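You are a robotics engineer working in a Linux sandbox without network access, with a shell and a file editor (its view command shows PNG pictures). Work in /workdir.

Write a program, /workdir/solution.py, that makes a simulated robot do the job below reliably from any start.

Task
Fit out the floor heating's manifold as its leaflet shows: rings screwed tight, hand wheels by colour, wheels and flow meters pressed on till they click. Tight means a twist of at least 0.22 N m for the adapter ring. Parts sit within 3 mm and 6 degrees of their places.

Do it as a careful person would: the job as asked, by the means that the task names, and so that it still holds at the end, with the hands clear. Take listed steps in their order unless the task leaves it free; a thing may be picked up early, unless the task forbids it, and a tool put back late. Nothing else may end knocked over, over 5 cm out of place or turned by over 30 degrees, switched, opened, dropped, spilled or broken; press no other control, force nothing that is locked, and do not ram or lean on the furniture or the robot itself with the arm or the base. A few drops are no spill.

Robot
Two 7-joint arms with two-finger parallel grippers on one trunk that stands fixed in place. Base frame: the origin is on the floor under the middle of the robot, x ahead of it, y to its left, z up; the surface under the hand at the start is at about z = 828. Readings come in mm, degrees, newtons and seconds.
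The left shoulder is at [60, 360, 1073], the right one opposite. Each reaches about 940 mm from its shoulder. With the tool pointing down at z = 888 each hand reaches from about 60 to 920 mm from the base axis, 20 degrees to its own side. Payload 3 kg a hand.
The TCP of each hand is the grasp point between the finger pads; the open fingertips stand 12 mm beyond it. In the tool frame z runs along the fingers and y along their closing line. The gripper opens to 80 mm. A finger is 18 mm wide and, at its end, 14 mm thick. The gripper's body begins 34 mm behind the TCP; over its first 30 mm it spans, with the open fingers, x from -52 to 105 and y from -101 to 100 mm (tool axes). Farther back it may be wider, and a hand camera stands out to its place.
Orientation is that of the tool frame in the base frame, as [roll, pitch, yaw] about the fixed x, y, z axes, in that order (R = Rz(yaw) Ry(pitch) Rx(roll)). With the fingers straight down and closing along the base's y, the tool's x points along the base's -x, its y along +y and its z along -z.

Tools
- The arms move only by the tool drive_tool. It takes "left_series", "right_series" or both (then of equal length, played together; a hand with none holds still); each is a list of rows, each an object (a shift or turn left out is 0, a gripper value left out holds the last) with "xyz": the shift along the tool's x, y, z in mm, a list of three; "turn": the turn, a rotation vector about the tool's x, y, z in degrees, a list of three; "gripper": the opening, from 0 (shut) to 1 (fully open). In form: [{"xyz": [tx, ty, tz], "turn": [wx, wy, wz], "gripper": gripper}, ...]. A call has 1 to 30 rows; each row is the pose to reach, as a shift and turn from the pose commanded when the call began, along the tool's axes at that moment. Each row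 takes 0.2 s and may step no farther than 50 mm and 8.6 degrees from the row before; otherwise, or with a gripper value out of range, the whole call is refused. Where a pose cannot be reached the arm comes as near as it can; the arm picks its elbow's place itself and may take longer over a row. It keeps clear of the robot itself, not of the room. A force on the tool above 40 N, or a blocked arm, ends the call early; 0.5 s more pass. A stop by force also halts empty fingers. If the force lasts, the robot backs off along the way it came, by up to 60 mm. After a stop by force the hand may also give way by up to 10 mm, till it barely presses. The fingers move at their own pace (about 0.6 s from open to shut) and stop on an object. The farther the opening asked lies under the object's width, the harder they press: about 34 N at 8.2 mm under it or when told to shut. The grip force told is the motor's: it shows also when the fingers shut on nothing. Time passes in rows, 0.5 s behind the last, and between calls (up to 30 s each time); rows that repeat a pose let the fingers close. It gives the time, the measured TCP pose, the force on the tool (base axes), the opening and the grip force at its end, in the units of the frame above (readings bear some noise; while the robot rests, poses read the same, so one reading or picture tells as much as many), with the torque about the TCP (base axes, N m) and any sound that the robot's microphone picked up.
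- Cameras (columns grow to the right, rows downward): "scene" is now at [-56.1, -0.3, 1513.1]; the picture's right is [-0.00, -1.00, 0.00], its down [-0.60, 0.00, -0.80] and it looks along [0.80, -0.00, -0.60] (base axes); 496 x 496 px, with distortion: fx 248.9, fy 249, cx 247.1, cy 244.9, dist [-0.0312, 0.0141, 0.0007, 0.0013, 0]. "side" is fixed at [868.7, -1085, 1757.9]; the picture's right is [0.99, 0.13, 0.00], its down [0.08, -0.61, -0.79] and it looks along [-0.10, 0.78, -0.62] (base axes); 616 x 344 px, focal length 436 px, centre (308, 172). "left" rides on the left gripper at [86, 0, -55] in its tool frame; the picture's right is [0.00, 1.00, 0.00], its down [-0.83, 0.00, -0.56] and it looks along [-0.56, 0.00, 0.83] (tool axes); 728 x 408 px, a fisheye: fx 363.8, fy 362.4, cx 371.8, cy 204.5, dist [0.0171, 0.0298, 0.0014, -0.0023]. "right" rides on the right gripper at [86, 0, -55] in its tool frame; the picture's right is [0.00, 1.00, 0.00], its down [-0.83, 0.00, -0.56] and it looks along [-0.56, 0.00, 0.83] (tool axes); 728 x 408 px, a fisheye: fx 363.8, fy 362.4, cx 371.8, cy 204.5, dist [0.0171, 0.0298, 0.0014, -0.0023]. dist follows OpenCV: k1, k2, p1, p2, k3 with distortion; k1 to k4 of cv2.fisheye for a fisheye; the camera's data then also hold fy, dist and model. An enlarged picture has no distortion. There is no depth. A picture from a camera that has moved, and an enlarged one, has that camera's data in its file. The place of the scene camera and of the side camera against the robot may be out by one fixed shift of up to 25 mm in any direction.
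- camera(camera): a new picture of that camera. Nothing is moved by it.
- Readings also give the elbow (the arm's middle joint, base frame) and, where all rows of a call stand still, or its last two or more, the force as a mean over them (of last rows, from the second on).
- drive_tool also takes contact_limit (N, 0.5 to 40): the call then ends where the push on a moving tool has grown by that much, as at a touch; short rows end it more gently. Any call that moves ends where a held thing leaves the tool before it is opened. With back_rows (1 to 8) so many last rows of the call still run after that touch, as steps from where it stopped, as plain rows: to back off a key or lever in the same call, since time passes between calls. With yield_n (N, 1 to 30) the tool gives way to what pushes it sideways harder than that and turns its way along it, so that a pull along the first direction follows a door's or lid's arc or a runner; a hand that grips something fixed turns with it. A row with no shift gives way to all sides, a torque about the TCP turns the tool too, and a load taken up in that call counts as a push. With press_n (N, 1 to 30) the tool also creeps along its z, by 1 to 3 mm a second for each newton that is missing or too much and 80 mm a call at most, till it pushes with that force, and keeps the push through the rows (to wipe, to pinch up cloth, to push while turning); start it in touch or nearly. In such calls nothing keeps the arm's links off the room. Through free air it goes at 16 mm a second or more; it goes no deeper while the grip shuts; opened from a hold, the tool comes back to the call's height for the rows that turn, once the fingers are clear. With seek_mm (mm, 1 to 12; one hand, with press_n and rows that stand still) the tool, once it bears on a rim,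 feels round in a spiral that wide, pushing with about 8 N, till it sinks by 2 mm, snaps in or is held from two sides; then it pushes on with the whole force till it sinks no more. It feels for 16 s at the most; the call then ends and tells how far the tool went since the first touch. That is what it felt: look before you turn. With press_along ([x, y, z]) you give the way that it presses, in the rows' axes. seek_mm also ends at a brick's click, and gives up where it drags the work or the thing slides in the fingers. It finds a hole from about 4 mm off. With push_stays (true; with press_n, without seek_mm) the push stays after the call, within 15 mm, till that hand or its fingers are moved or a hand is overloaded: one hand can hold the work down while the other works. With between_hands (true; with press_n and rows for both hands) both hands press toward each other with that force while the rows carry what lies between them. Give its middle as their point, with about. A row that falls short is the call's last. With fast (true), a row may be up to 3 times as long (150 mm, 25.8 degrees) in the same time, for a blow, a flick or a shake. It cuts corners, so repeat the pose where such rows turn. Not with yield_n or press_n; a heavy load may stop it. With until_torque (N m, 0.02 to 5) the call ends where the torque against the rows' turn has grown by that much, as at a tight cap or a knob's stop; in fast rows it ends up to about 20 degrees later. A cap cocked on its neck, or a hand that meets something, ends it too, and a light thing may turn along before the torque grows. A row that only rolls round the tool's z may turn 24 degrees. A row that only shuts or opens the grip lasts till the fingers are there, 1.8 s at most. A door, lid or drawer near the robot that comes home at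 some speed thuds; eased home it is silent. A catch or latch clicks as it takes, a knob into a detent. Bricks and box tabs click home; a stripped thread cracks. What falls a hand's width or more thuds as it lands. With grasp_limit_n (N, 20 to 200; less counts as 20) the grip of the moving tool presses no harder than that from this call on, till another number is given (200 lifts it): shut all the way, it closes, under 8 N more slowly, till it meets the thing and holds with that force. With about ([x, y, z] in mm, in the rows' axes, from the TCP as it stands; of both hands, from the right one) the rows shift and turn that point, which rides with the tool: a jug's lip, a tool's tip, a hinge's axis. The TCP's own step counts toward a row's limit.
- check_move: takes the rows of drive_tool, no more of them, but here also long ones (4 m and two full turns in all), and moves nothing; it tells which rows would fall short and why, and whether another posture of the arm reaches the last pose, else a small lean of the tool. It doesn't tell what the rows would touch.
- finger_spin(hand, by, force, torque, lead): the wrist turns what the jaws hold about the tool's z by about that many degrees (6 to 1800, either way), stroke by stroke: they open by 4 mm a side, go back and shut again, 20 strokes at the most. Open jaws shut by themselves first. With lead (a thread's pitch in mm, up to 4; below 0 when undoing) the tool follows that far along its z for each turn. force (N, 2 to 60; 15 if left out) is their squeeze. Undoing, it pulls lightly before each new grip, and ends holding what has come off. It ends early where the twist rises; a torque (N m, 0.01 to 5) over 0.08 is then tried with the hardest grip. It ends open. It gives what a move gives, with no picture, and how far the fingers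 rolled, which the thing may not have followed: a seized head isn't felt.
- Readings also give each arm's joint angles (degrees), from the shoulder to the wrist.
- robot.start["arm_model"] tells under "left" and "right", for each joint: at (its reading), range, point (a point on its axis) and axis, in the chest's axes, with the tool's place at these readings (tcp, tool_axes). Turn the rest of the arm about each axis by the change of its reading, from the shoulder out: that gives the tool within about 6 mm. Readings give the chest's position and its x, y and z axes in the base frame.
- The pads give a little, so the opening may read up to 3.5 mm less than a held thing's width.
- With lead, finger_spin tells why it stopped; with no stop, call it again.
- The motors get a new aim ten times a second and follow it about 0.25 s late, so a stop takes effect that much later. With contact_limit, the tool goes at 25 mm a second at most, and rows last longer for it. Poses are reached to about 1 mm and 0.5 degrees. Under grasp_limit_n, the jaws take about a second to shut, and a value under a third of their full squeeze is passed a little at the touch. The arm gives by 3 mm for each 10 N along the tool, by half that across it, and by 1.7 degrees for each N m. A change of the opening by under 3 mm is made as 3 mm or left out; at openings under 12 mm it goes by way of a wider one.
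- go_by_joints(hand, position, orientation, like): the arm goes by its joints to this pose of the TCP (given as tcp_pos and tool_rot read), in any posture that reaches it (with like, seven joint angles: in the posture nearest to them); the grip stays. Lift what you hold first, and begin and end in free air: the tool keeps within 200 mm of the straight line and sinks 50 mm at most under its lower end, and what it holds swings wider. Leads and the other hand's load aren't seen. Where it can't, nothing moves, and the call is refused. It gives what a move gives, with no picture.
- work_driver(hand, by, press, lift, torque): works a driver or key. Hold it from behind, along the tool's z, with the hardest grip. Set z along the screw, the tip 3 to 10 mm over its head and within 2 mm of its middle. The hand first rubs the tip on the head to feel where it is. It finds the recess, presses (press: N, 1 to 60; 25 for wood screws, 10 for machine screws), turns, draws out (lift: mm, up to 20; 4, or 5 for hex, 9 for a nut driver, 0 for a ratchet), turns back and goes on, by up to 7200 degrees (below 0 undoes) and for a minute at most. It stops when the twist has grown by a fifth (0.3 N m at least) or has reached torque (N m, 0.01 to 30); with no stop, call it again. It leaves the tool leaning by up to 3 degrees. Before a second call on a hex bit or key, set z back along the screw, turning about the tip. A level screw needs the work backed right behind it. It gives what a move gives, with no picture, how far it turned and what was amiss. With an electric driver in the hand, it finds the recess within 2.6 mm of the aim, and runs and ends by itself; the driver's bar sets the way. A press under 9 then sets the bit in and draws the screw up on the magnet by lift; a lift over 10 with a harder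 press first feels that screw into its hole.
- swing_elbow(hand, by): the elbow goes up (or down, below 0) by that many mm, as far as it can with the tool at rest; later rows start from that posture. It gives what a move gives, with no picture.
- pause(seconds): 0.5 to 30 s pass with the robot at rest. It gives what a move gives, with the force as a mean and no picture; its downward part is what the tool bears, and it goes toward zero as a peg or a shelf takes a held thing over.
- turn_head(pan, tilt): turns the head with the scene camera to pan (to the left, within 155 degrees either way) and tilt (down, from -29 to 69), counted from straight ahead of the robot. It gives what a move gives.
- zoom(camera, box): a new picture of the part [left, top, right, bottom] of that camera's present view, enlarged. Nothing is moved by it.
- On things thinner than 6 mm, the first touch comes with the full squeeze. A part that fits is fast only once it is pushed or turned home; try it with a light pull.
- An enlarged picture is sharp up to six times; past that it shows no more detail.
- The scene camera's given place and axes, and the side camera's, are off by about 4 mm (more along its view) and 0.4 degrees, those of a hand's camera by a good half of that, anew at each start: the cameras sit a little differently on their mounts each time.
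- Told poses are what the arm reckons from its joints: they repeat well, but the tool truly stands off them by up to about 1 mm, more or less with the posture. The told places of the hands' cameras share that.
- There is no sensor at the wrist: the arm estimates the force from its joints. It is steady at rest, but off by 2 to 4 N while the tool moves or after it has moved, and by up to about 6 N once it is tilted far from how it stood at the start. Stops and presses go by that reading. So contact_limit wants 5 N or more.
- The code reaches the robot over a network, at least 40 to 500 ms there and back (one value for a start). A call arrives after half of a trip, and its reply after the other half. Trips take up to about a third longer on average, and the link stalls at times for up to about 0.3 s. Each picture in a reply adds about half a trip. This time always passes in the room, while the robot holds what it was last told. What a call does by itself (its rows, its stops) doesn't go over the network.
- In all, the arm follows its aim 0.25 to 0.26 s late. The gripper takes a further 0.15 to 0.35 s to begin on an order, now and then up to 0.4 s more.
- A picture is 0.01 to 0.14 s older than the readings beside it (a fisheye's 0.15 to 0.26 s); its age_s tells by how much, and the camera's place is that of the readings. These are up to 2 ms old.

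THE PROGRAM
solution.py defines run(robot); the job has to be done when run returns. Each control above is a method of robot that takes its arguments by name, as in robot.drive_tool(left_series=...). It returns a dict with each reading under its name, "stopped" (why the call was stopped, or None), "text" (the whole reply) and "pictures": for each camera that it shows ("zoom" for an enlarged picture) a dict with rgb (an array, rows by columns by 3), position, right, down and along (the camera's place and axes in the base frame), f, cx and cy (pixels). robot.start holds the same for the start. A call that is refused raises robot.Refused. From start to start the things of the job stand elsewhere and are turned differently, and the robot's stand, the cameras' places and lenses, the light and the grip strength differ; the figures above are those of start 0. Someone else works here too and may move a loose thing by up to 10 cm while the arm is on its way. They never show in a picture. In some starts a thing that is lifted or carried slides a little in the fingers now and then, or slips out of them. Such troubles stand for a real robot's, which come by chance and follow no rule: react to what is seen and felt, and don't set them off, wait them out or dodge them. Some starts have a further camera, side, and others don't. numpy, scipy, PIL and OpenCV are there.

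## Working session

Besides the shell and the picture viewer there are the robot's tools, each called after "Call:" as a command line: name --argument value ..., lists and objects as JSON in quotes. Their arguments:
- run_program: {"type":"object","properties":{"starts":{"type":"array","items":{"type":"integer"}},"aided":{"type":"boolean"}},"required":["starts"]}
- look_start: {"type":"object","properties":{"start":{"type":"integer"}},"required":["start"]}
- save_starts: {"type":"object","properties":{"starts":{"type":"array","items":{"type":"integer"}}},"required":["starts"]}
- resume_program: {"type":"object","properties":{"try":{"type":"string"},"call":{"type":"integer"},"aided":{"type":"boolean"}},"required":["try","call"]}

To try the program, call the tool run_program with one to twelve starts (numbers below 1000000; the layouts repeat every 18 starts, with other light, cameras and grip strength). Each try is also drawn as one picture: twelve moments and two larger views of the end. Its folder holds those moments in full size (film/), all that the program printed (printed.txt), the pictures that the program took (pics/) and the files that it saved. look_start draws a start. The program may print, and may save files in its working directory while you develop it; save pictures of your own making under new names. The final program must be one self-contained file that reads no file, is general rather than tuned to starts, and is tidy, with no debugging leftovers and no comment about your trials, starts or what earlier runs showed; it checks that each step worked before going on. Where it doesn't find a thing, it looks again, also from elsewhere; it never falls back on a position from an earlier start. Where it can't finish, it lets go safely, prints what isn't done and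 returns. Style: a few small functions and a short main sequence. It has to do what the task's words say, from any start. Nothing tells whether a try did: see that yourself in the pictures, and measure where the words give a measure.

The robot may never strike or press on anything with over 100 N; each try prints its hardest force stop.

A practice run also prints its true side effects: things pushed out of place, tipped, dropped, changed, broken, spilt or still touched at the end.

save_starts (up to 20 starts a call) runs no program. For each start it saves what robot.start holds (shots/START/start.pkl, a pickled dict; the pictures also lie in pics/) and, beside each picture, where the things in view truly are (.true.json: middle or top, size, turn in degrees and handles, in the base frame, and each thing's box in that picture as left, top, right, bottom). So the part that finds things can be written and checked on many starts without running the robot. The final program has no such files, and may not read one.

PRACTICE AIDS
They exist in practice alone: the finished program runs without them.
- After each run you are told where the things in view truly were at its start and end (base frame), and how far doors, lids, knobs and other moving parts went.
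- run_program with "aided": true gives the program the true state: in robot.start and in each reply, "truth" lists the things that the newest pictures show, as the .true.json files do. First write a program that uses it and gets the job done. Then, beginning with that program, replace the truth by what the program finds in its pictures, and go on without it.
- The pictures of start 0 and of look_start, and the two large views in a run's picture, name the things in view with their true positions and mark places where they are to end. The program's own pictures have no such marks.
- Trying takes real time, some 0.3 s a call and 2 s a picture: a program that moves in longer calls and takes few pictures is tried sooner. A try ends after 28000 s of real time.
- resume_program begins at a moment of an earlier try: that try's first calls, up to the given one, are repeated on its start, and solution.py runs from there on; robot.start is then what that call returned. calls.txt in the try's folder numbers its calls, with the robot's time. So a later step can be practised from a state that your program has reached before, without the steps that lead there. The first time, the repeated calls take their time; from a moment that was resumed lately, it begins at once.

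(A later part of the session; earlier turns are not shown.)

```bash
cd /workdir && wc -l src/*.py && cat ed.py && cat src/4_arm.py
```

```text
  257 src/1_base.py
  248 src/2_vision.py
  131 src/3_find.py
  232 src/4_arm.py
  293 src/5_plan.py
  413 src/6_job.py
 1574 total
def sub(p,*pairs):
    p='/workdir/'+p; s=open(p).read()
    for a,b in pairs:
        assert s.count(a)==1,(p,s.count(a),a)
        s=s.replace(a,b)
    open(p,'w').write(s)
def between(p,a,b,new):
    p='/workdir/'+p; s=open(p).read(); i=s.index(a); j=s.index(b,i) if b else len(s)
    open(p,'w').write(s[:i]+new+s[j:])


# --------------------------------------------------------------------------------- the arms

class Chain:
    """An arm's joints, to foresee what it reaches and where its wrist will be."""

    def __init__(self, start, side):
        model = start["arm_model"][side]
        chest = Pose(np.array(start["chest position"]), np.array(start["chest axes"]).T)
        self.rest = np.array(model["at"])
        self.points = np.array([chest.place(*point) for point in model["point"]])
        self.axes = unit(np.array(model["axis"]) @ chest.axes.T)
        self.tool = Pose(chest.place(*model["tcp"]),
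                         Rotation.from_matrix(chest.axes @ np.array(model["tool_axes"]).T).as_matrix())
        self.low, self.high = np.array(model["range"]).T + [[6], [-6]]
        self.low[3] = 39  # the elbow is never stretched out
        self.shoulder = self.points[1]

    def posture(self, joints):
        """The tool's pose, and a point and the direction of each joint's axis."""
        matrix, shift, points, axes = np.eye(3), np.zeros(3), [], []
        for point, axis, angle in zip(self.points, self.axes, joints - self.rest):
            points.append(matrix @ point + shift)
            axes.append(matrix @ axis)
            matrix = matrix @ turn(axis, angle)
            shift = points[-1] - matrix @ point
        return self.tool.moved(matrix, shift), np.array(points), np.array(axes)

    def solve(self, goal, joints):
        """Joint angles near the given ones that put the tool at a pose, or None."""
        def step_for(jacobian, error):
            return jacobian.T @ np.linalg.solve(jacobian @ jacobian.T + 1e-3 * np.eye(6), error)

        for _ in range(25):
            tool, points, axes = self.posture(joints)
            error = np.r_[(goal.origin - tool.origin) / 300,
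                          np.radians(rotation_vector(goal.axes @ tool.axes.T))]
            if np.linalg.norm(error) < 3e-3:
                return joints
            error *= min(1, 0.4 / np.linalg.norm(error))
            jacobian = np.vstack([np.cross(axes, tool.origin - points).T / 300, axes.T])
            step = step_for(jacobian, error)
            jacobian[:, np.where(step < 0, joints <= self.low, joints >= self.high)] = 0
            joints = np.clip(joints + np.degrees(step_for(jacobian, error)), self.low, self.high)
        return None

    def track(self, poses, joints):
        """The joint angles at each of a row of poses, or None if one is out of reach."""
        track = []
        for pose in poses:
            joints = self.solve(pose, joints)
            if joints is None:
                return None
            track.append(joints)
        return track

    def leg(self, start, goal, joints, stride=1):
        """Poses and joint angles from start to goal, rolling whichever way the wrist allows."""
        for long_way in (False, True):
            poses = between(start, goal, 40 * stride, 7.5 * stride, long_way)
            track = self.track(poses, joints)
            if track:
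                return poses, track
        return None

    def wrist(self, joints):
        """Balls (x, y, z, radius) that cover the wrist and the forearm."""
        _, points, axes = self.posture(joints)
        back = unit(points[3] - points[4])
        centres = [points[4], points[4] + 70 * axes[5], points[4] + 70 * axes[5] + 90 * back,
                   points[4] + 200 * back]
        return np.column_stack([centres, [66, 66, 60, 72]])


def between(start, goal, step, angle, long_way=False):
    """Poses along the straight way from start to goal; the hand may roll the long way round."""
    tip = swing(UP, start.axes.T @ goal.axes[:, 2])
    roll = rotation_vector(rotation(-tip) @ start.axes.T @ goal.axes)[2]
    roll -= np.copysign(360, roll) * long_way
    shift = goal.origin - start.origin
    count = 1 + int(max(np.linalg.norm(shift) / step, (np.linalg.norm(tip) + abs(roll)) / angle))
    return [Pose(start.origin + t * shift, start.axes @ rotation(t * tip) @ turn(UP, t * roll))
            for t in np.arange(1, count + 1) / count]


class Arm:
    """One arm with its gripper and camera. What it holds is kept in the tool's frame."""
    OPEN, HOLD = 80.0, 34.0

    def __init__(self, robot, side):
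        self.robot, self.side, self.chain = robot, side, Chain(robot.start, side)
        self.fix, self.held, self.grasp, self.clicked = np.zeros(6), None, None, False
        self.attempts_left = 0  # before the held part is better laid down and taken anew
        self.aim, self.misses = None, []  # the pose last chosen, and those that led to trouble
        self.note(robot.start)
        outward = np.sign(self.chain.shoulder[1])
        self.park = Pose(np.array([430, 420 * outward, 1130.0]), tool_axes(0))
        self.park_joints = self.chain.leg(self.chain.tool, self.park, self.chain.rest)[1][-1]

    def note(self, reply):
        def reading(name):
            return np.array(reply[f"{self.side}_{name}"], float)

        axes = Rotation.from_euler("xyz", reading("tool_rot"), degrees=True).as_matrix()
        self.pose, self.joints = Pose(reading("tcp_pos"), axes), reading("joint angles")
        self.force, self.width = reading("force"), float(reading("width"))
        self.gripping = reading("grip_force") > 8
        self.clicked |= "snap" in reply["text"]
        if self.held and self.width < 5:
            name, self.held = self.held.shape.name, None
            raise Lost(f"the {name} has slipped out of the fingers")
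        return reply

    def call(self, control, **arguments):
        try:
            return self.note(control(**arguments))
        except self.robot.Refused as refusal:
            raise Trouble(f"the robot refused a move: {refusal}") from None

    def drive(self, rows, **options):
        return self.call(self.robot.drive_tool, **{self.side + "_series": rows}, **options)

    def rows(self, poses, width=None):
        grip = {} if width is None else {"gripper": min(width / self.OPEN, 1)}
        return [{"xyz": self.pose.local(pose.origin).tolist(), **grip,
                 "turn": rotation_vector(self.pose.axes.T @ pose.axes).tolist()} for pose in poses]

    def follow(self, poses, width=None):
        """Go through the poses in free air, and come to rest at the last."""
        poses = [*poses, poses[-1]]
        for first in range(0, len(poses), 20):
            piece = poses[first:first + 20]
            stopped = self.drive(self.rows(piece, width))["stopped"]
            if stopped or np.linalg.norm(self.pose.origin - piece[-1].origin) > 6:
                raise Trouble(f"the {self.side} hand did not get there: {stopped}")

    def go(self, goal, width=None):
        self.follow(between(self.pose, goal, 40, 7.5), width)

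    def go_exactly(self, goal, width=None):
        for _ in range(3):
            self.go(goal, width)
            if np.linalg.norm(self.pose.origin - goal.origin) < 0.4:
                break

    def bend_elbow(self):
        """A straight elbow might fold the wrong way, so bend it by its joints."""
        if self.joints[3] < self.chain.low[3] - 5:
            goal = self.pose.shifted(40 * unit((self.chain.shoulder - self.pose.origin) * FLAT) + 20 * UP)
            like = self.chain.solve(goal, np.clip(self.joints, self.chain.low, self.chain.high))
            angles = Rotation.from_matrix(goal.axes).as_euler("xyz", degrees=True)
            if like is not None:
                self.call(self.robot.go_by_joints, hand=self.side, position=goal.origin.tolist(),
                          orientation=angles.tolist(), like=like.tolist())

    def feel_to(self, goal, limit=6):
        """Go slowly; tell whether something was touched on the way."""
        rows = self.rows(between(self.pose, goal, 10, 7.5)[:30])
        return bool(self.drive(rows, contact_limit=limit)["stopped"])

    def come_down(self, goal, height, width=None):
        """Lower the open fingers to a pose, the last stretch of the way by feel."""
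        self.go_exactly(goal.shifted(height * UP), width)
        if self.feel_to(goal):
            raise Trouble(f"something is in the way of the {self.side} fingers")
        self.go_exactly(goal)

    def press_home(self):
        """Push the held part down, harder and harder, till it clicks."""
        pushed = 0.0
        while not self.clicked and pushed < 32:
            if self.shift(-2.5 * UP)["stopped"]:
                pushed = 0
                break
            pushed += 2.5
        self.shift((pushed + 1) * UP)
        if not self.clicked:
            raise Trouble(f"the {self.held.shape.name} does not click")

    def let_go(self, width=None):
        self.shift(0.5 * UP)
        self.release(width or self.grasp.opening)
        self.go(self.pose.shifted(HOVER * UP))

    def get_clear(self):
        """After a mishap: note where it was, and lift the hand from whatever it is at."""
        if self.aim:
            self.misses.append(self.aim)
        self.aim = None
        if self.gripping and not self.held and self.width > 5:
            self.set_jaws(self.width + 10)
        if self.pose.origin[2] < 985:
            self.go(self.pose.shifted(min(HOVER, 990 - self.pose.origin[2]) * UP))

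    def shift(self, shift, **options):
        """Move the aim of the hand, which under a load is not where the hand is."""
        return self.drive(self.rows(between(self.pose, self.pose.shifted(shift), 4, 7.5)), **options)

    def circling(self, degrees, step, sink=0.0):
        """Rows that turn the hand clockwise about the upright through its TCP, and lower it."""
        down, shares = -self.pose.axes[2], np.linspace(0, 1, int(abs(degrees) / step) + 2)[1:]
        return [{"xyz": (t * sink * down).tolist(), "turn": (t * degrees * down).tolist()}
                for t in (*shares, 1)]

    def regrip(self, heading, width, force):
        """Open the jaws, turn the hand to a heading and shut them again."""
        rows = self.circling(self.pose.heading - heading, 23)
        self.drive([{"gripper": width / self.OPEN}, *rows, {**rows[-1], "gripper": 0}],
                   grasp_limit_n=force, fast=True)

    def set_jaws(self, width, force=HOLD):
        self.drive([{"gripper": min(width / self.OPEN, 1)}] * 2, grasp_limit_n=force)

    def release(self, width):
        self.held = None
        self.set_jaws(width)

    def look(self):
        view = View(self.robot.camera(camera=self.side)["pictures"][self.side], self.fix)
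        for sign, outline_ in itertools.product((-1, 1), (PAD, FINGER)):
            view.hide(np.array([self.pose.place(x, sign * (self.width / 2 + y), z)
                                for x in (-9.5, 9.5) for y, z in outline_]))
        return view

    def check_load(self, view):
        """See how the part sits in the fingers now; tell how far its foot has moved."""
        before = self.held.carried_by(self.pose)
        seen = refit_held(view, before, self.pose.axes[:, 1])
        self.held = seen.seen_from(self.pose)
        self.grasp = replace(self.grasp, held=self.held)
        return np.linalg.norm(seen.foot - before.foot)
```

```bash
cd /workdir && cat src/5_plan.py
```

```text
# --------------------------------------------------------------------------------- planning

PAD = ((0, -6), (0, 12), (14.5, 12), (14.5, -6))  # outlines: outward from the jaw, along the tool
FINGER = ((0, -6), (14.5, -2), (27, -22), (27, -36), (8, -36))
TOP, MARGIN = 7, 8  # columns of a block
TOO_DEAR = 50.0
STEEPEST = 60.0  # lean of a hand
HOVER = 65.0  # from this high over its goal the hand comes straight down
NUDGE = 28.0  # how far a part is pushed to free it
BEHIND = {  # room that is left to other things: from how far back, how far to the left, how high
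    "manifold": [(100, 200, 50), (185, 200, 260)],
    "green tray": [(154, 55, 260), (139, 300, 25), (224, 300, 260)],
    "white tray": [(117, 190, 35), (147, 190, 60), (199, 190, 260)]}


def grid(*spans):
    return np.array(list(itertools.product(*(np.linspace(*span) for span in spans))))


def hand_balls(width):
    """Balls (x, y, z, radius) in the tool's frame that cover the hand and its camera."""
    finger = np.vstack([grid((-9.5, 9.5, 5), (0, 14.5, 4), (12, 12, 1)),
                        grid((-9.5, 9.5, 2), (0, 14.5, 2), (-2, 5, 2)),
                        grid((-9.5, 9.5, 2), (21, 21, 1), (-12, -12, 1)),
                        grid((-9.5, 9.5, 2), (27, 27, 1), (-22, -22, 1))]) + width / 2 * Y
    points = np.vstack([finger, finger * [1, -1, 1],
                        grid((-20, 20, 4), (-101, 101, 15), (-34, -34, 1)),
                        grid((-32, 32, 2), (-101, 101, 9), (-100, -60, 2)),
                        grid((-52, -52, 1), (-30, 30, 6), (-83, -47, 2))])
    return np.vstack([np.column_stack([points, np.zeros(len(points))]),
                      [[92, 0, -66, 21], [55, 0, -80, 20], [0, 0, -130, 46], [0, 0, -190, 48]]])


def part_balls(part):
    heights = np.linspace(0, part.shape.height - 1e-3, 8)
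    return np.array([[*part.at(h), part.shape.radius_at(h)] for h in heights])


def carried(balls, pose):
    return np.column_stack([balls[:, :3] @ pose.axes.T + pose.origin, balls[:, 3]])


def block(centre, along, half, top, radius=0.0, margin=6.0, slope=0.0):
    """An upright box with rounded corners, of which a margin should stay free."""
    return [*centre[:2], *unit(along * FLAT + 1e-9 * X)[:2], *half, radius, top, margin, slope]


def box(stand, xs, ys, height, margin=6.0, slope=0.0):
    return block(stand.place(np.mean(xs), np.mean(ys), 0), stand.axes[:, 0],
                 (np.ptp(xs) / 2, np.ptp(ys) / 2), COUNTER + height, 0.0, margin, slope)


def part_blocks(part):
    sine, blocks = np.linalg.norm(part.axis[:2]), []
    for low, high, r0, r1, _ in part.shape.bands:
        radius = max(r0, r1)
        top = max(part.at(low)[2], part.at(high)[2]) + radius * sine
        blocks.append(block(part.at((low + high) / 2), part.axis,
                            ((high - low) / 2 * sine, radius * sine), top, radius * (1 - sine)))
    return blocks


def tray_blocks(tray):
    x, y = tray.HALF
    rims = [box(tray, (s * x, s * (x - 4)), (-y, y), tray.RIM, 3) for s in (-1, 1)]
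    rims += [box(tray, (-x, x), (s * y, s * (y - 4)), tray.RIM, 3) for s in (-1, 1)]
    return [box(tray, (-x, x), (-y, y), tray.FLOOR, 2), *rims,
            *(blocks for cup in tray.cups() for blocks in part_blocks(cup))]


def blocks_behind(stand):
    return [box(stand, (near, 500), (-195, left), height, 12)
            for near, left, height in BEHIND[stand.name]]


def manifold_blocks(manifold):
    return [box(manifold, (-53, -19), (-158, 158), 48), box(manifold, (25, 59), (-158, 158), 60),
            box(manifold, (-78, 78), (-120, 120), 8),
            *(blocks for part in manifold.parts() for blocks in part_blocks(part))]


def leaflet_blocks(corner):
    return [box(corner, (0, 152), (0, 400), 255, 16, 1.7), box(corner, (0, 192), (0, 400), 5),
            box(corner, (152, 192), (50, 400), 120, 16)]


def gaps(balls, blocks):
    """How far each ball is from each block."""
    x, y, dx, dy, long, wide, radius, top, _, slope = blocks.T
    x, y = balls[:, :1] - x, balls[:, 1:2] - y
    along, across = x * dx + y * dy, abs(y * dx - x * dy) - wide
    over = (balls[:, 2:3] - top + slope * np.maximum(long - along, 0)) / np.hypot(1, slope)
    return apart(apart(abs(along) - long, across) - radius, over) - balls[:, 3:]


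def apart(a, b):
    return np.where((a > 0) & (b > 0), np.hypot(a, b), np.maximum(a, b))


def crowding(balls, blocks):
    """The cost of coming as near to the blocks as the balls do."""
    blocks = blocks[blocks[:, TOP] + 2 * blocks[:, MARGIN] > (balls[:, 2] - balls[:, 3]).min()]
    lack = np.maximum(1 - gaps(balls, blocks).min(0) / blocks[:, MARGIN], 0)
    return float(np.sum(6 * lack ** 2 + 4 * lack ** 4 + 30 * np.maximum(lack - 1, 0)))


@dataclass(eq=False)
class Option:
    """A pose of the hand, with the width of what it grips and how much wider the jaws open."""
    pose: Pose
    cost: float = 0.0
    span: float = 0.0
    slack: float = 0.0
    held: Part = None

    @property
    def opening(self):
        return self.span + self.slack


def awkwardness(arm, pose):
    """Upright hands are liked best, with the camera towards the robot."""
    outward = unit((pose.origin - arm.chain.shoulder) * FLAT + 400 * X)
    missed = sum(pose.resembles(miss) for miss in arm.misses)
    return (pose.lean / 30) ** 2 + 0.5 * (1 + pose.axes[:, 0] @ outward) + 8 * missed


def strain(arm, pose, blocks):
    """The cost of the arm's posture at a pose."""
    chain = arm.chain
    if np.linalg.norm(pose.place(0, 0, -207) - chain.shoulder) > 810:
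        return np.inf
    leg = chain.leg(arm.park, pose, arm.park_joints, stride=4)
    track = leg and chain.track([pose, pose.shifted(HOVER * UP)], leg[1][-1])
    if not track:
        return np.inf
    room = np.minimum(track - chain.low, chain.high - track).min(0)
    return 4 * np.sum(np.maximum(1 - room / 16, 0) ** 2) + crowding(chain.wrist(track[0]), blocks)


def cheapest(arm, options, blocks, limit=TOO_DEAR):
    """The option that suits the arm and the room best, with its whole cost; or None."""
    hands, rated, best = {}, [], None
    for option in options:
        if option.pose.lean < STEEPEST and option.cost < limit:
            if option.opening not in hands:
                hands[option.opening] = hand_balls(option.opening)
            cost = crowding(carried(hands[option.opening], option.pose), blocks)
            rated.append(replace(option, cost=option.cost + cost + awkwardness(arm, option.pose)))
    for option in sorted(rated, key=lambda option: option.cost):
        if option.cost >= limit:
            break
        option.cost += strain(arm, option.pose, blocks)
        if option.cost < limit:
            best, limit = option, option.cost
    return best


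def slanted_grasps(part):
    """Grasps from the part's upper end, after which it can be set down upright."""
    frame, options = rotation(swing(UP, part.axis)), []
    for spin, slant in itertools.product(range(0, 360, 12), (0, 12, 24, 36, 45, 51, -24, -45, -51)):
        axes = frame @ tool_axes(bearing(part.axis) + spin, slant)
        if abs(axes[2, 1]) > 0.25 or axes[2, 2] > -0.6:
            continue
        for tips, bite in itertools.product(part.shape.grips, (9, 6.5) if part.tilt > 30 else (0,)):
            span = 2 * part.shape.radius_at(tips + 4)
            lift = unit(UP - part.axis[2] * part.axis) * (part.tilt > 30)
            origin = (part.at(tips + pad_reach(-part.axis @ axes))
                      + lift * (pad_reach(-lift @ axes) - bite))
            pose = Pose(origin, axes)
            cost = 3 * part.shape.grips.index(tips) + (bite == 6.5)
            options += [Option(pose, cost + dear, span, slack, part.seen_from(pose))
                        for slack, dear in ((16, 0), (8, 2))]
    return options


def pad_reach(direction):
    """How far the pads extend from the TCP in a direction of the tool's frame."""
    return 9 * abs(direction[0]) + max(12 * direction[2], -6 * direction[2])


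def pinches(part):
    """Grasps from straight above of a part that lies, good for turning it."""
    shape, options = part.shape, []
    sides = [((low + high) / 2, 2 * max(r0, r1), 0)
             for low, high, r0, r1, _ in shape.bands if high - low > 12]
    ends = [(shape.height / 2, shape.height, 90)]
    for (h, span, yaw), flip, tip, bite in itertools.product(
            sides + ends, (0, 180), (0, -12, 12), (9, 6.5, 4)):
        axes = turn(part.axis, tip) @ tool_axes(bearing(part.axis) + yaw + flip)
        pose = Pose(part.at(h) + (bite - 12) * axes[:, 2], axes)
        cost = (9 - bite) ** 2 / 5 + yaw / 30
        options += [Option(pose, cost + dear, span, slack, part.seen_from(pose))
                    for slack, dear in ((14, 0), (7, 2))]
    return options


def shoves(part, way, cost):
    """Poses of the shut fingers just behind a part that is to be pushed along a way."""
    behind = np.max(part_balls(part) @ [*-way, 1]) + part.middle @ way + 5
    options = []
    for turned, lean, rise in itertools.product((0, 90, 180, 270), (0, 20), (-4, 0, 4)):
        axes = tool_axes(bearing(way) + turned, lean)
        tips = part.middle - (behind + (14.5 if turned % 180 else 9.5)) * way + rise * UP
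        options.append(Option(Pose(tips - 12 * axes[:, 2], axes), cost + (rise + 4) / 2))
    return options


def placements(grasp, target):
    """The poses at which what a grasp holds is at the target."""
    aligned = rotation(swing(grasp.held.axis, target.axis))
    turned = [turn(target.axis, spin) @ aligned for spin in range(0, 360, 10)]
    return [replace(grasp, pose=Pose(target.foot - axes @ grasp.held.foot, axes), cost=0, slack=10)
            for axes in turned]


def ring_grips(arm, ring, blocks):
    """Grips on a ring, each with the cost of turning the hand by 45 degrees either way."""
    point, options = ring.at(RING.proud + 14.5), []
    for heading, lean in itertools.product((-20, 0, 20), (0, 5, 10, 15, 20)):
        middle, *ends = (Option(Pose(point, tool_axes(heading + turned, lean)), lean / 10, 35, 11)
                         for turned in (0, -45, 45))
        ends = [cheapest(arm, [end], blocks) for end in ends]
        if all(ends):
            options.append(replace(middle, cost=max(end.cost for end in ends)))
    return options


def hooks(manifold):
    """Poses with the open fingers behind the manifold's front bar."""
    heading = bearing(manifold.axes[:, 0])
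    return [Option(Pose(manifold.place(Manifold.FRONT + 38, 0, z), tool_axes(heading, lean)),
                   (z - 40) / 4, Arm.OPEN) for z in (40, 44, 48) for lean in (0, 7, 14)]


def viewpoints(point, distance, heading=0.0):
    """Poses from which the camera has a point in the middle of its free view."""
    options = []
    for turned, lean, farther in itertools.product((0, -20, 20, -45, 45), (0, 12, 24), (0, 40, 90)):
        axes, far = tool_axes(heading + turned, lean), distance + farther
        cost = (turned / 15) ** 2 + (lean / 15) ** 2 + farther / 20
        options.append(Option(Pose(point - axes @ [-0.2 * far, 0, far], axes), cost, Arm.OPEN))
    return options


def detours(arm, goal):
    """Ever more roundabout ways to a pose, as lists of stops."""
    def aloft(pose):
        inward = unit((arm.chain.shoulder - pose.origin) * FLAT)
        return pose.shifted(back * inward - right * Y + max(height - pose.origin[2], 0) * UP)

    for height, back, right in ((0, 0, 0), (1020, 0, 0), (1020, 50, 0), (1000, 0, 70), (1060, 120, 0),
                                (1060, 50, 120), (1110, 50, 0), (1110, 200, 80)):
        start, end = aloft(arm.pose), aloft(goal)
        yield [start, end, goal]
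        yield [start, Pose(end.origin, start.axes), end, goal]
        yield [start, Pose(start.origin, end.axes), end, goal]
    home = arm.park
    yield [start, Pose(home.origin, start.axes), home, Pose(home.origin, end.axes), end, goal]


def way_through(arm, stops):
    poses, track = [arm.pose], [arm.joints]
    for stop in stops:
        if not np.allclose(stop.place(50, 50, 0), poses[-1].place(50, 50, 0), atol=0.2):
            leg = arm.chain.leg(poses[-1], stop, track[-1])
            if leg is None:
                return None
            poses, track = poses + leg[0], track + leg[1]
    return poses, track


def free_way(arm, goal, blocks):
    """Poses that lead to the goal and keep off each block, or no nearer to it than its ends."""
    balls = hand_balls(arm.width)
    if arm.held:
        balls = np.vstack([balls, part_balls(arm.held)])
    best, least = None, 0.7
    for way in filter(None, (way_through(arm, stops) for stops in detours(arm, goal))):
        room = np.array([gaps(np.vstack([carried(balls, pose), arm.chain.wrist(joints)]), blocks).min(0)
                         for pose, joints in zip(*way)])
        wanted = np.minimum(room[[0, -1]].min(0), 25)
        lack = np.max((wanted - room.min(0)) / np.maximum(wanted, 5))
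        if lack < least:
            best, least = way[0], lack
        if lack < 0.1:
            break
    if best is None:
        raise Trouble(f"there is no free way for the {arm.side} hand")
    return best
```

```bash
cd /workdir && cat src/6_job.py
```

```text
# --------------------------------------------------------------------------------- the room

class Bench:
    """What is known of the things on the counter, and how the hands get about among them."""
    CLOSE, NEAR, FAR = 115.0, 135.0, 225.0  # from where a part, the manifold, a tray are looked at
    PROPPED = (62, 46, 31, 112)  # tilts of a part that leans on something

    def __init__(self, robot):
        self.left, self.right = self.arms = Arm(robot, "left"), Arm(robot, "right")
        self.fixtures, self.manifold, self.trays = [], None, {}
        self.loose = {arm: [] for arm in self.arms}
        self.supplies = {self.left: (INSERT, RING), self.right: (*WHEELS.values(), METER)}
        self.colours = ()

    def blocks(self):
        blocks = self.fixtures + (manifold_blocks(self.manifold) if self.manifold else [])
        blocks += sum(map(tray_blocks, self.trays.values()), [])
        return np.array(blocks + sum(map(part_blocks, sum(self.loose.values(), [])), []))

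    def floor_at(self, point):
        return COUNTER + Tray.FLOOR * any(tray.holds(point) for tray in self.trays.values())

    def choose(self, arm, options, purpose):
        option = cheapest(arm, options, self.blocks())
        if option is None:
            raise Trouble(f"the {arm.side} hand finds no room to {purpose}")
        arm.aim = option.pose
        return option

    def move(self, arm, goal, width=None):
        arm.bend_elbow()
        arm.follow(free_way(arm, goal, self.blocks()), width)

    def park(self, arm):
        if np.linalg.norm(arm.pose.origin - arm.park.origin) > 10:
            self.move(arm, arm.park)

    def travel(self, arm, goal, width=None):
        self.park(self.right if arm is self.left else self.left)
        self.move(arm, goal, width)

    def view(self, arm, point, distance, heading=0.0):
        pose = self.choose(arm, viewpoints(point, distance, heading), "look").pose
        self.travel(arm, pose, None if arm.held else Arm.OPEN)
        return arm.look()

    def search(self, arm, guess):
        """Find the manifold or a tray, looking from other places if need be."""
        for shift in (0 * X, 130 * Y, -130 * Y, -110 * X, 110 * X):
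            view = self.view(arm, guess.origin + shift + 20 * UP, self.FAR)
            stand = find_stand(view, guess.shifted(shift), (150, 150))
            if stand.score > 1.1:
                return stand
        raise Trouble(f"the {guess.name} is nowhere to be seen")

    def view_manifold(self, arm, heading=0.0, station=None):
        """Look at the manifold from nearby, and note where it is now."""
        across = 0 if station is None else 0.6 * Manifold.ACROSS[station]
        for again in (0, 1, 2):
            view = self.view(arm, self.manifold.place(0, across, 70), self.NEAR + 20 * again, heading)
            seen = refit_stand(view, self.manifold, 8)
            if seen.score > 1.0:
                self.manifold = refit_stand(view, seen, 2)
                return view
            self.manifold = self.search(arm, self.manifold)
        raise Trouble("the manifold cannot be made out")

    def view_tray(self, arm):
        for _ in range(3):
            view = self.view(arm, self.trays[arm].origin, self.FAR)
            seen = refit_stand(view, self.trays[arm], 9)
            if seen.score > 1.1:
                self.trays[arm] = seen
                return view
            self.trays[arm] = self.search(arm, self.trays[arm])
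        raise Trouble(f"the {self.trays[arm].name} cannot be made out")

    def calibrate(self, arm):
        """Learn how the hand's camera sits, from three sides of the manifold."""
        for sides in ((55, -55), (35, -35), (70, -20)):
            views = [self.view_manifold(arm)]
            views += [self.view(arm, self.manifold.place(0, 0, 70), self.NEAR, side) for side in sides]
            fix, misfit = camera_fix(views, self.manifold)
            if misfit < 0.45:
                arm.fix = fix
                self.manifold = refit_stand(views[0], self.manifold)
                return views[0]
        raise Trouble(f"the {arm.side} camera's views do not agree")

    def get_bearings(self):
        self.fixtures = [block(0 * X, X, (3000, 3000), COUNTER, margin=2)]
        for arm in self.arms:
            arm.go(arm.park)
        self.manifold = self.search(self.left, Manifold(np.array([720, 0, COUNTER]), np.eye(3)))
        self.fixtures += blocks_behind(self.manifold)
        for arm, name, y in ((self.right, "white tray", -325), (self.left, "green tray", 320)):
            self.colours = collar_colours(self.calibrate(arm), self.manifold)
            guess = Tray(self.manifold.origin + [-20, y, 0], np.eye(3), name=name)
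            self.trays[arm] = self.search(arm, guess)
            self.fixtures += blocks_behind(self.trays[arm])
        self.fixtures += leaflet_blocks(find_leaflet(self.view_tray(self.left), self.trays[self.left]))

    def missing(self, shape):
        wanted = 1 if shape in WHEELS.values() else 4
        return wanted - sum(fitted is shape for fitted, _ in self.manifold.fitted)

    def note_parts(self, arm, view, shapes, centre, reach, closely=False):
        """Add the loose parts that a picture shows to those that are known."""
        known, cups = self.loose[arm], self.trays[arm].cups()
        taken = np.array(self.fixtures + manifold_blocks(self.manifold))
        found = [part for shape in shapes for part in find_parts(
            view, shape, centre, reach, self.floor_at, cups,
            2 if closely else self.missing(shape) + 2, shape.tilts + self.PROPPED * closely)]
        for part in sorted(found, key=lambda part: part.shape.doubt - part.score):
            line_of_sight = np.linspace([*part.middle, 4], [*view.eye, 4], 30)
            if (part.score > part.shape.doubt * (1 if closely else 0.78)
                    and gaps(line_of_sight, taken).min() > 0
                    and len(self.known(arm, part.shape)) < self.missing(part.shape)
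                    and all(np.linalg.norm(other.middle - part.middle) > 13 for other in known)):
                known.append(part)
                if closely:
                    return

    def known(self, arm, shape):
        return [part for part in self.loose[arm] if part.shape is shape]

    def inspect(self, arm, parts):
        """Look from nearby at those parts that lie or are not plain to see."""
        for part in parts:
            if part.tilt > 30 or part.score < part.shape.doubt + 0.35:
                view = self.view(arm, part.middle, self.CLOSE)
                self.loose[arm].remove(part)
                self.note_parts(arm, view, [part.shape], part.middle, (20, 20), closely=True)

    def survey(self, arm, shape):
        """The loose parts of a shape: in their tray, or else anywhere about it."""
        view, inward = self.view_tray(arm), -np.sign(arm.chain.shoulder[1]) * Y
        self.loose[arm], shapes = [], list(filter(self.missing, self.supplies[arm]))
        self.note_parts(arm, view, shapes, self.trays[arm].origin, (112, 140))
        self.inspect(arm, self.known(arm, shape))
        for shift, heading in ((-50 * X, 25), (170 * inward, 0), (-130 * inward, 0), (80 * X, -25),
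                               (330 * inward - 50 * X, 0)):
            if not self.known(arm, shape):
                centre = self.trays[arm].origin + shift
                with suppress(Trouble):
                    view = self.view(arm, centre, self.FAR, heading)
                    self.note_parts(arm, view, shapes, centre, (130, 170))
                    self.inspect(arm, self.known(arm, shape))
        return self.known(arm, shape)


# --------------------------------------------------------------------------------- the work

class Fitter(Bench):
    """Takes the parts from their trays and puts them on the manifold."""

    def grasps_for(self, arm, parts, station):
        """Grasps with which a part can also be brought to its seat, the cost of that included."""
        blocks, seatings, grasps = self.blocks(), {}, []
        for grasp in sum(map(slanted_grasps, parts), []):
            key = tuple(np.round([*grasp.held.axis * 20, *grasp.held.foot / 4]))
            if key not in seatings:
                seat = self.manifold.seat(grasp.held.shape, station)
                seatings[key] = cheapest(arm, placements(grasp, seat), blocks)
            if seatings[key]:
                grasps.append(replace(grasp, cost=grasp.cost + seatings[key].cost))
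        return grasps

    def fetch(self, arm, shape, station):
        """Pick up a part for a station; one that lies awkwardly is first laid down anew."""
        for _ in range(4):
            parts = self.survey(arm, shape)
            if not parts:
                raise Trouble(f"no {shape.name} is to be found")
            grasp = cheapest(arm, self.grasps_for(arm, parts, station), self.blocks())
            lying = sum((pinches(part) for part in parts if part.tilt > 30), [])
            pinch = cheapest(arm, lying, self.blocks(), grasp.cost - 10 if grasp else TOO_DEAR)
            if pinch:
                self.pick(arm, pinch)
                self.lay_down(arm)
            elif grasp:
                return self.pick(arm, grasp)
            else:
                self.nudge(arm, parts[0])
        raise Trouble(f"no {shape.name} can be taken hold of")

    def nudge(self, arm, part):
        """Push a part that is hemmed in to where the fingers have room for it."""
        self.loose[arm].remove(part)
        others, options = self.blocks(), []
        walls = others[others[:, TOP] > self.floor_at(part.middle) + 2]
        for heading in range(0, 360, 30):
            way = turn(UP, heading) @ X
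            stages = [replace(part, foot=part.foot + share * NUDGE * way) for share in (0.5, 1)]
            if all(gaps(part_balls(stage), walls).min() > -2 for stage in stages):
                later = cheapest(arm, slanted_grasps(stages[1]) + pinches(stages[1]), others)
                options += shoves(part, way, later.cost / 2 if later else TOO_DEAR / 2)
        self.loose[arm].append(part)
        pose = self.choose(arm, options, f"push the {part.shape.name} free").pose
        way = unit((part.middle - pose.place(0, 0, 12)) * FLAT)
        self.travel(arm, pose.shifted(HOVER * UP), 0)
        arm.come_down(pose, 45)
        arm.feel_to(pose.shifted((NUDGE + 5) * way), 8)
        arm.go(arm.pose.shifted(HOVER * UP))

    def pick(self, arm, grasp):
        """Look at the part once more from above, grip it and lift it."""
        planned, arm.aim = grasp.held.carried_by(grasp.pose), grasp.pose
        part = min(self.loose[arm], key=lambda part: np.linalg.norm(part.middle - planned.middle))
        screens = [other for other in self.loose[arm] if other is not part] + self.trays[arm].cups()
        self.travel(arm, grasp.pose.shifted(HOVER * UP), Arm.OPEN)
        seen = refit_part(arm.look(), part, 4, screens)
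        if seen.score < 0.8 * part.shape.doubt or np.linalg.norm(seen.foot - part.foot) > 5:
            raise Trouble(f"the {part.shape.name} is no longer where it was")
        matrix = turn(UP, bearing(seen.axis) - bearing(part.axis))
        pose = grasp.pose.moved(matrix, seen.foot - matrix @ part.foot)
        arm.come_down(pose, 45, grasp.opening)
        arm.set_jaws(0)
        if abs(arm.width + 0.7 - grasp.span) > 3:
            arm.release(grasp.opening)
            raise Trouble(f"the fingers have not got the {part.shape.name}")
        arm.held, arm.grasp, arm.attempts_left = grasp.held, grasp, 2
        self.loose[arm].remove(part)
        arm.go(pose.shifted(HOVER * UP))

    def spots(self, arm, tilt):
        """Places in its tray where the held part could rest, those with most room first."""
        shape, tray, spots = arm.held.shape, self.trays[arm], []
        blocks = self.blocks()
        blocks = blocks[blocks[:, TOP] > COUNTER + Tray.FLOOR + 2]
        for x, y, turned in grid((-50, 50, 5), (-90, 90, 7), (-30, 30, 3) if tilt else (0, 0, 1)):
            point = tray.place(x, y, Tray.FLOOR)
            axis = turn(UP, bearing(arm.chain.shoulder - point) + turned) @ turn(Y, tilt) @ UP
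            part = Part(shape, point - shape.height / 2 * axis * FLAT + shape.sag(tilt) * UP, axis)
            spots.append(replace(part, score=gaps(part_balls(part), blocks).min()))
        return sorted(spots, key=lambda part: -part.score)[:20]

    def lay_down(self, arm):
        """Put the held part into its tray where it is easy to take again."""
        arm.check_load(self.view(arm, self.trays[arm].origin, self.NEAR + 30))
        blocks, options = self.blocks(), []
        for tilt in arm.held.shape.tilts[:2]:
            if abs(tilt_of(-arm.held.axis) - tilt) < STEEPEST:
                for spot in self.spots(arm, tilt):
                    later = cheapest(arm, slanted_grasps(spot), blocks)
                    dear = later.cost if later else TOO_DEAR / 2
                    options += [replace(way, cost=dear) for way in placements(arm.load, spot)]
        pose = self.choose(arm, options, f"lay the {arm.held.shape.name} down").pose
        self.travel(arm, pose.shifted(HOVER * UP))
        arm.go(pose.shifted(15 * UP))
        arm.feel_to(pose.shifted(-2 * UP), 5)
        arm.let_go()

    def seating(self, arm, station):
        """The pose of the hand at which the held part rests on its seat."""
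        seat = self.manifold.seat(arm.held.shape, station)
        rest = replace(seat, foot=seat.at(seat.shape.proud))
        return self.choose(arm, placements(arm.load, rest), f"fit the {seat.shape.name}").pose

    def check_aim(self, arm, station):
        """A last look that the part has not slid; and that an insert is over its spigot."""
        view, shape, before = arm.look(), arm.held.shape, arm.held
        arm.check_load(view)
        if np.linalg.norm(np.cross(arm.held.foot - before.foot, before.axis)) > 2.2:
            raise Trouble(f"the {shape.name} has slid in the fingers")
        screens = [arm.held.carried_by(arm.pose), *self.manifold.parts()[8:]]
        spigot = self.manifold.seat(SPIGOT, station)
        in_sight = len(marks_of([spigot], view.eye, screens).edges) > 30
        if shape is INSERT and in_sight and refit_part(view, spigot, 2.5, screens).score < 1:
            raise Trouble(f"there is no spigot under the {shape.name}")

    def put_in(self, arm, station):
        """Lower the held part into its seat, feeling for the opening if it meets the rim."""
        shape, heading = arm.held.shape, np.clip(self.seating(arm, station).heading, -45, 45)
        if arm.check_load(self.view_manifold(arm, heading, station)) > 7:
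            raise Trouble(f"the {shape.name} sits badly in the fingers")
        pose, arm.clicked = self.seating(arm, station), False
        self.travel(arm, pose.shifted(HOVER * UP))
        arm.come_down(pose.shifted((shape.depth + 7) * UP), HOVER - shape.depth - 7)
        self.check_aim(arm, station)
        touched = arm.feel_to(pose.shifted(-7 * UP))
        if touched and arm.pose.origin[2] - pose.origin[2] > shape.depth / 2:
            down = -arm.pose.axes[2]
            arm.drive([{"xyz": [0, 0, 0]}] * 2, press_n=10, seek_mm=4, press_along=down.tolist())
        if not touched or arm.pose.origin[2] - pose.origin[2] > shape.depth / 2:
            raise Trouble(f"the {shape.name} does not find its seat")

    def confirm(self, arm, shape, station):
        """See, from one side or another, that the part last fitted is on its seat."""
        for heading in (0, 30, -30):
            view = self.view_manifold(arm, heading, station)
            *others, seat = self.manifold.parts()
            seat = replace(seat, foot=seat.at(0 if shape.clicks else shape.proud))
            if fit_part(view, seat, [1.5 * X, 1.5 * Y], screens=others).score > 0.75:
                return
        self.manifold.fitted = self.manifold.fitted[:-1]
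        raise Trouble(f"the {shape.name} is not seen in its place")

    def fit(self, shape, station):
        arm = self.left if shape in self.supplies[self.left] else self.right
        if (shape, station) not in self.manifold.fitted:
            if arm.held and not arm.attempts_left:
                self.lay_down(arm)
            if not arm.held:
                self.fetch(arm, shape, station)
            arm.attempts_left -= 1
            self.put_in(arm, station)
            if shape.clicks:
                arm.press_home()
            self.manifold.fitted += ((shape, station),)
            arm.let_go()
        self.confirm(arm, shape, station)

    def best_arm(self, options, purpose):
        """The arm that has the cheapest of its options, the nearer one being preferred."""
        def cost(arm):
            option = cheapest(arm, options(arm), self.blocks())
            if option is None:
                return np.inf
            return option.cost + np.linalg.norm(option.pose.origin - arm.chain.shoulder) / 20

        arm = min(self.arms, key=cost)
        self.choose(arm, options(arm), purpose)
        return arm

    def screw_tight(self, station):
        """Run a ring down in strokes, with a grip that slips at well over the twist wanted."""
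        def grips(arm):
            return ring_grips(arm, self.manifold.seat(RING, station), self.blocks())

        arm = self.best_arm(grips, "screw the ring")
        self.view_manifold(arm, 0, station)
        grip, tight = self.choose(arm, grips(arm), "screw the ring"), False
        self.travel(arm, grip.pose.shifted(HOVER * UP), grip.opening)
        arm.come_down(grip.pose, 25)
        for stroke in range(24):
            arm.regrip(grip.pose.heading + 45, grip.opening, 30)
            if abs(arm.width - grip.span) > 3:
                raise Trouble("the fingers have not got the ring")
            if stroke >= 13 and not tight:
                tight = arm.drive(arm.circling(42, 6), until_torque=0.3)["stopped"]
                continue
            arm.drive(arm.circling(90, 23, LEAD / 4 * (stroke < 10)), fast=True)
            if tight:
                return arm.let_go(grip.opening)
        raise Trouble("the ring does not come tight")

    def bring_near(self, home):
        """If the back row is hard to reach, draw the manifold a little nearer by its front bar."""
        if all(np.linalg.norm((spigot.foot - arm.chain.shoulder) * FLAT) < 890
               for spigot in self.manifold.parts()[:4] for arm in self.arms):
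            return
        arm = self.best_arm(lambda _: hooks(self.manifold), "draw the manifold near")
        for tries_left in (2, 1, 0):
            self.view_manifold(arm)
            back, pull = -self.manifold.axes[:, 0], 42 - np.linalg.norm(self.manifold.origin - home)
            if pull < 8 or not tries_left:
                return
            pose = self.choose(arm, hooks(self.manifold), "draw the manifold near").pose
            self.travel(arm, pose.shifted(HOVER * UP), Arm.OPEN)
            arm.come_down(pose, HOVER)
            arm.feel_to(pose.shifted((pull + 15) * back + 10 * UP), 30)
            arm.shift(-12 * back)
            self.manifold = self.manifold.shifted(max(pose.origin[0] - arm.pose.origin[0], 0) * back)
            arm.go(arm.pose.shifted(HOVER * UP))

    def persist(self, step, *arguments):
        """Do a step; after a mishap get the hands clear and try it again."""
        for tries_left in reversed(range(9)):
            try:
                return step(*arguments)
            except Trouble:
                for arm in self.arms:
                    with suppress(Trouble):
                        arm.get_clear()
                if not tries_left:
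                    raise

    def steps(self):
        """The leaflet's steps in their order: a name, a method and its arguments."""
        def fitting(shape, station):
            return f"{shape.name} at station {station + 1}", self.fit, shape, station

        return [*(fitting(shape, k) for shape in (INSERT, RING) for k in (3, 2, 1, 0)),
                *((f"tightening at station {k + 1}", self.screw_tight, k) for k in range(4)),
                *(fitting(WHEELS[colour], k) for k, colour in enumerate(self.colours)),
                *(fitting(METER, k) for k in range(4))]

    def clear_away(self):
        """Lay down whatever is still held, and take the hands away."""
        for arm in self.arms:
            with suppress(Trouble):
                if arm.held:
                    self.persist(self.lay_down, arm)
            with suppress(Trouble):
                self.park(arm)


def run(robot):
    job, todo = Fitter(robot), [("the whole job",)]
    try:
        job.persist(job.get_bearings)
        todo = job.steps()
        with suppress(Trouble):
            job.persist(job.bring_near, job.manifold.origin)
        while todo:
            job.persist(*todo[0][1:])
            todo.pop(0)
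    except Trouble as trouble:
        print(f"Stopped, because {trouble}. Not done: {', '.join(step[0] for step in todo)}.")
    job.clear_away()
```

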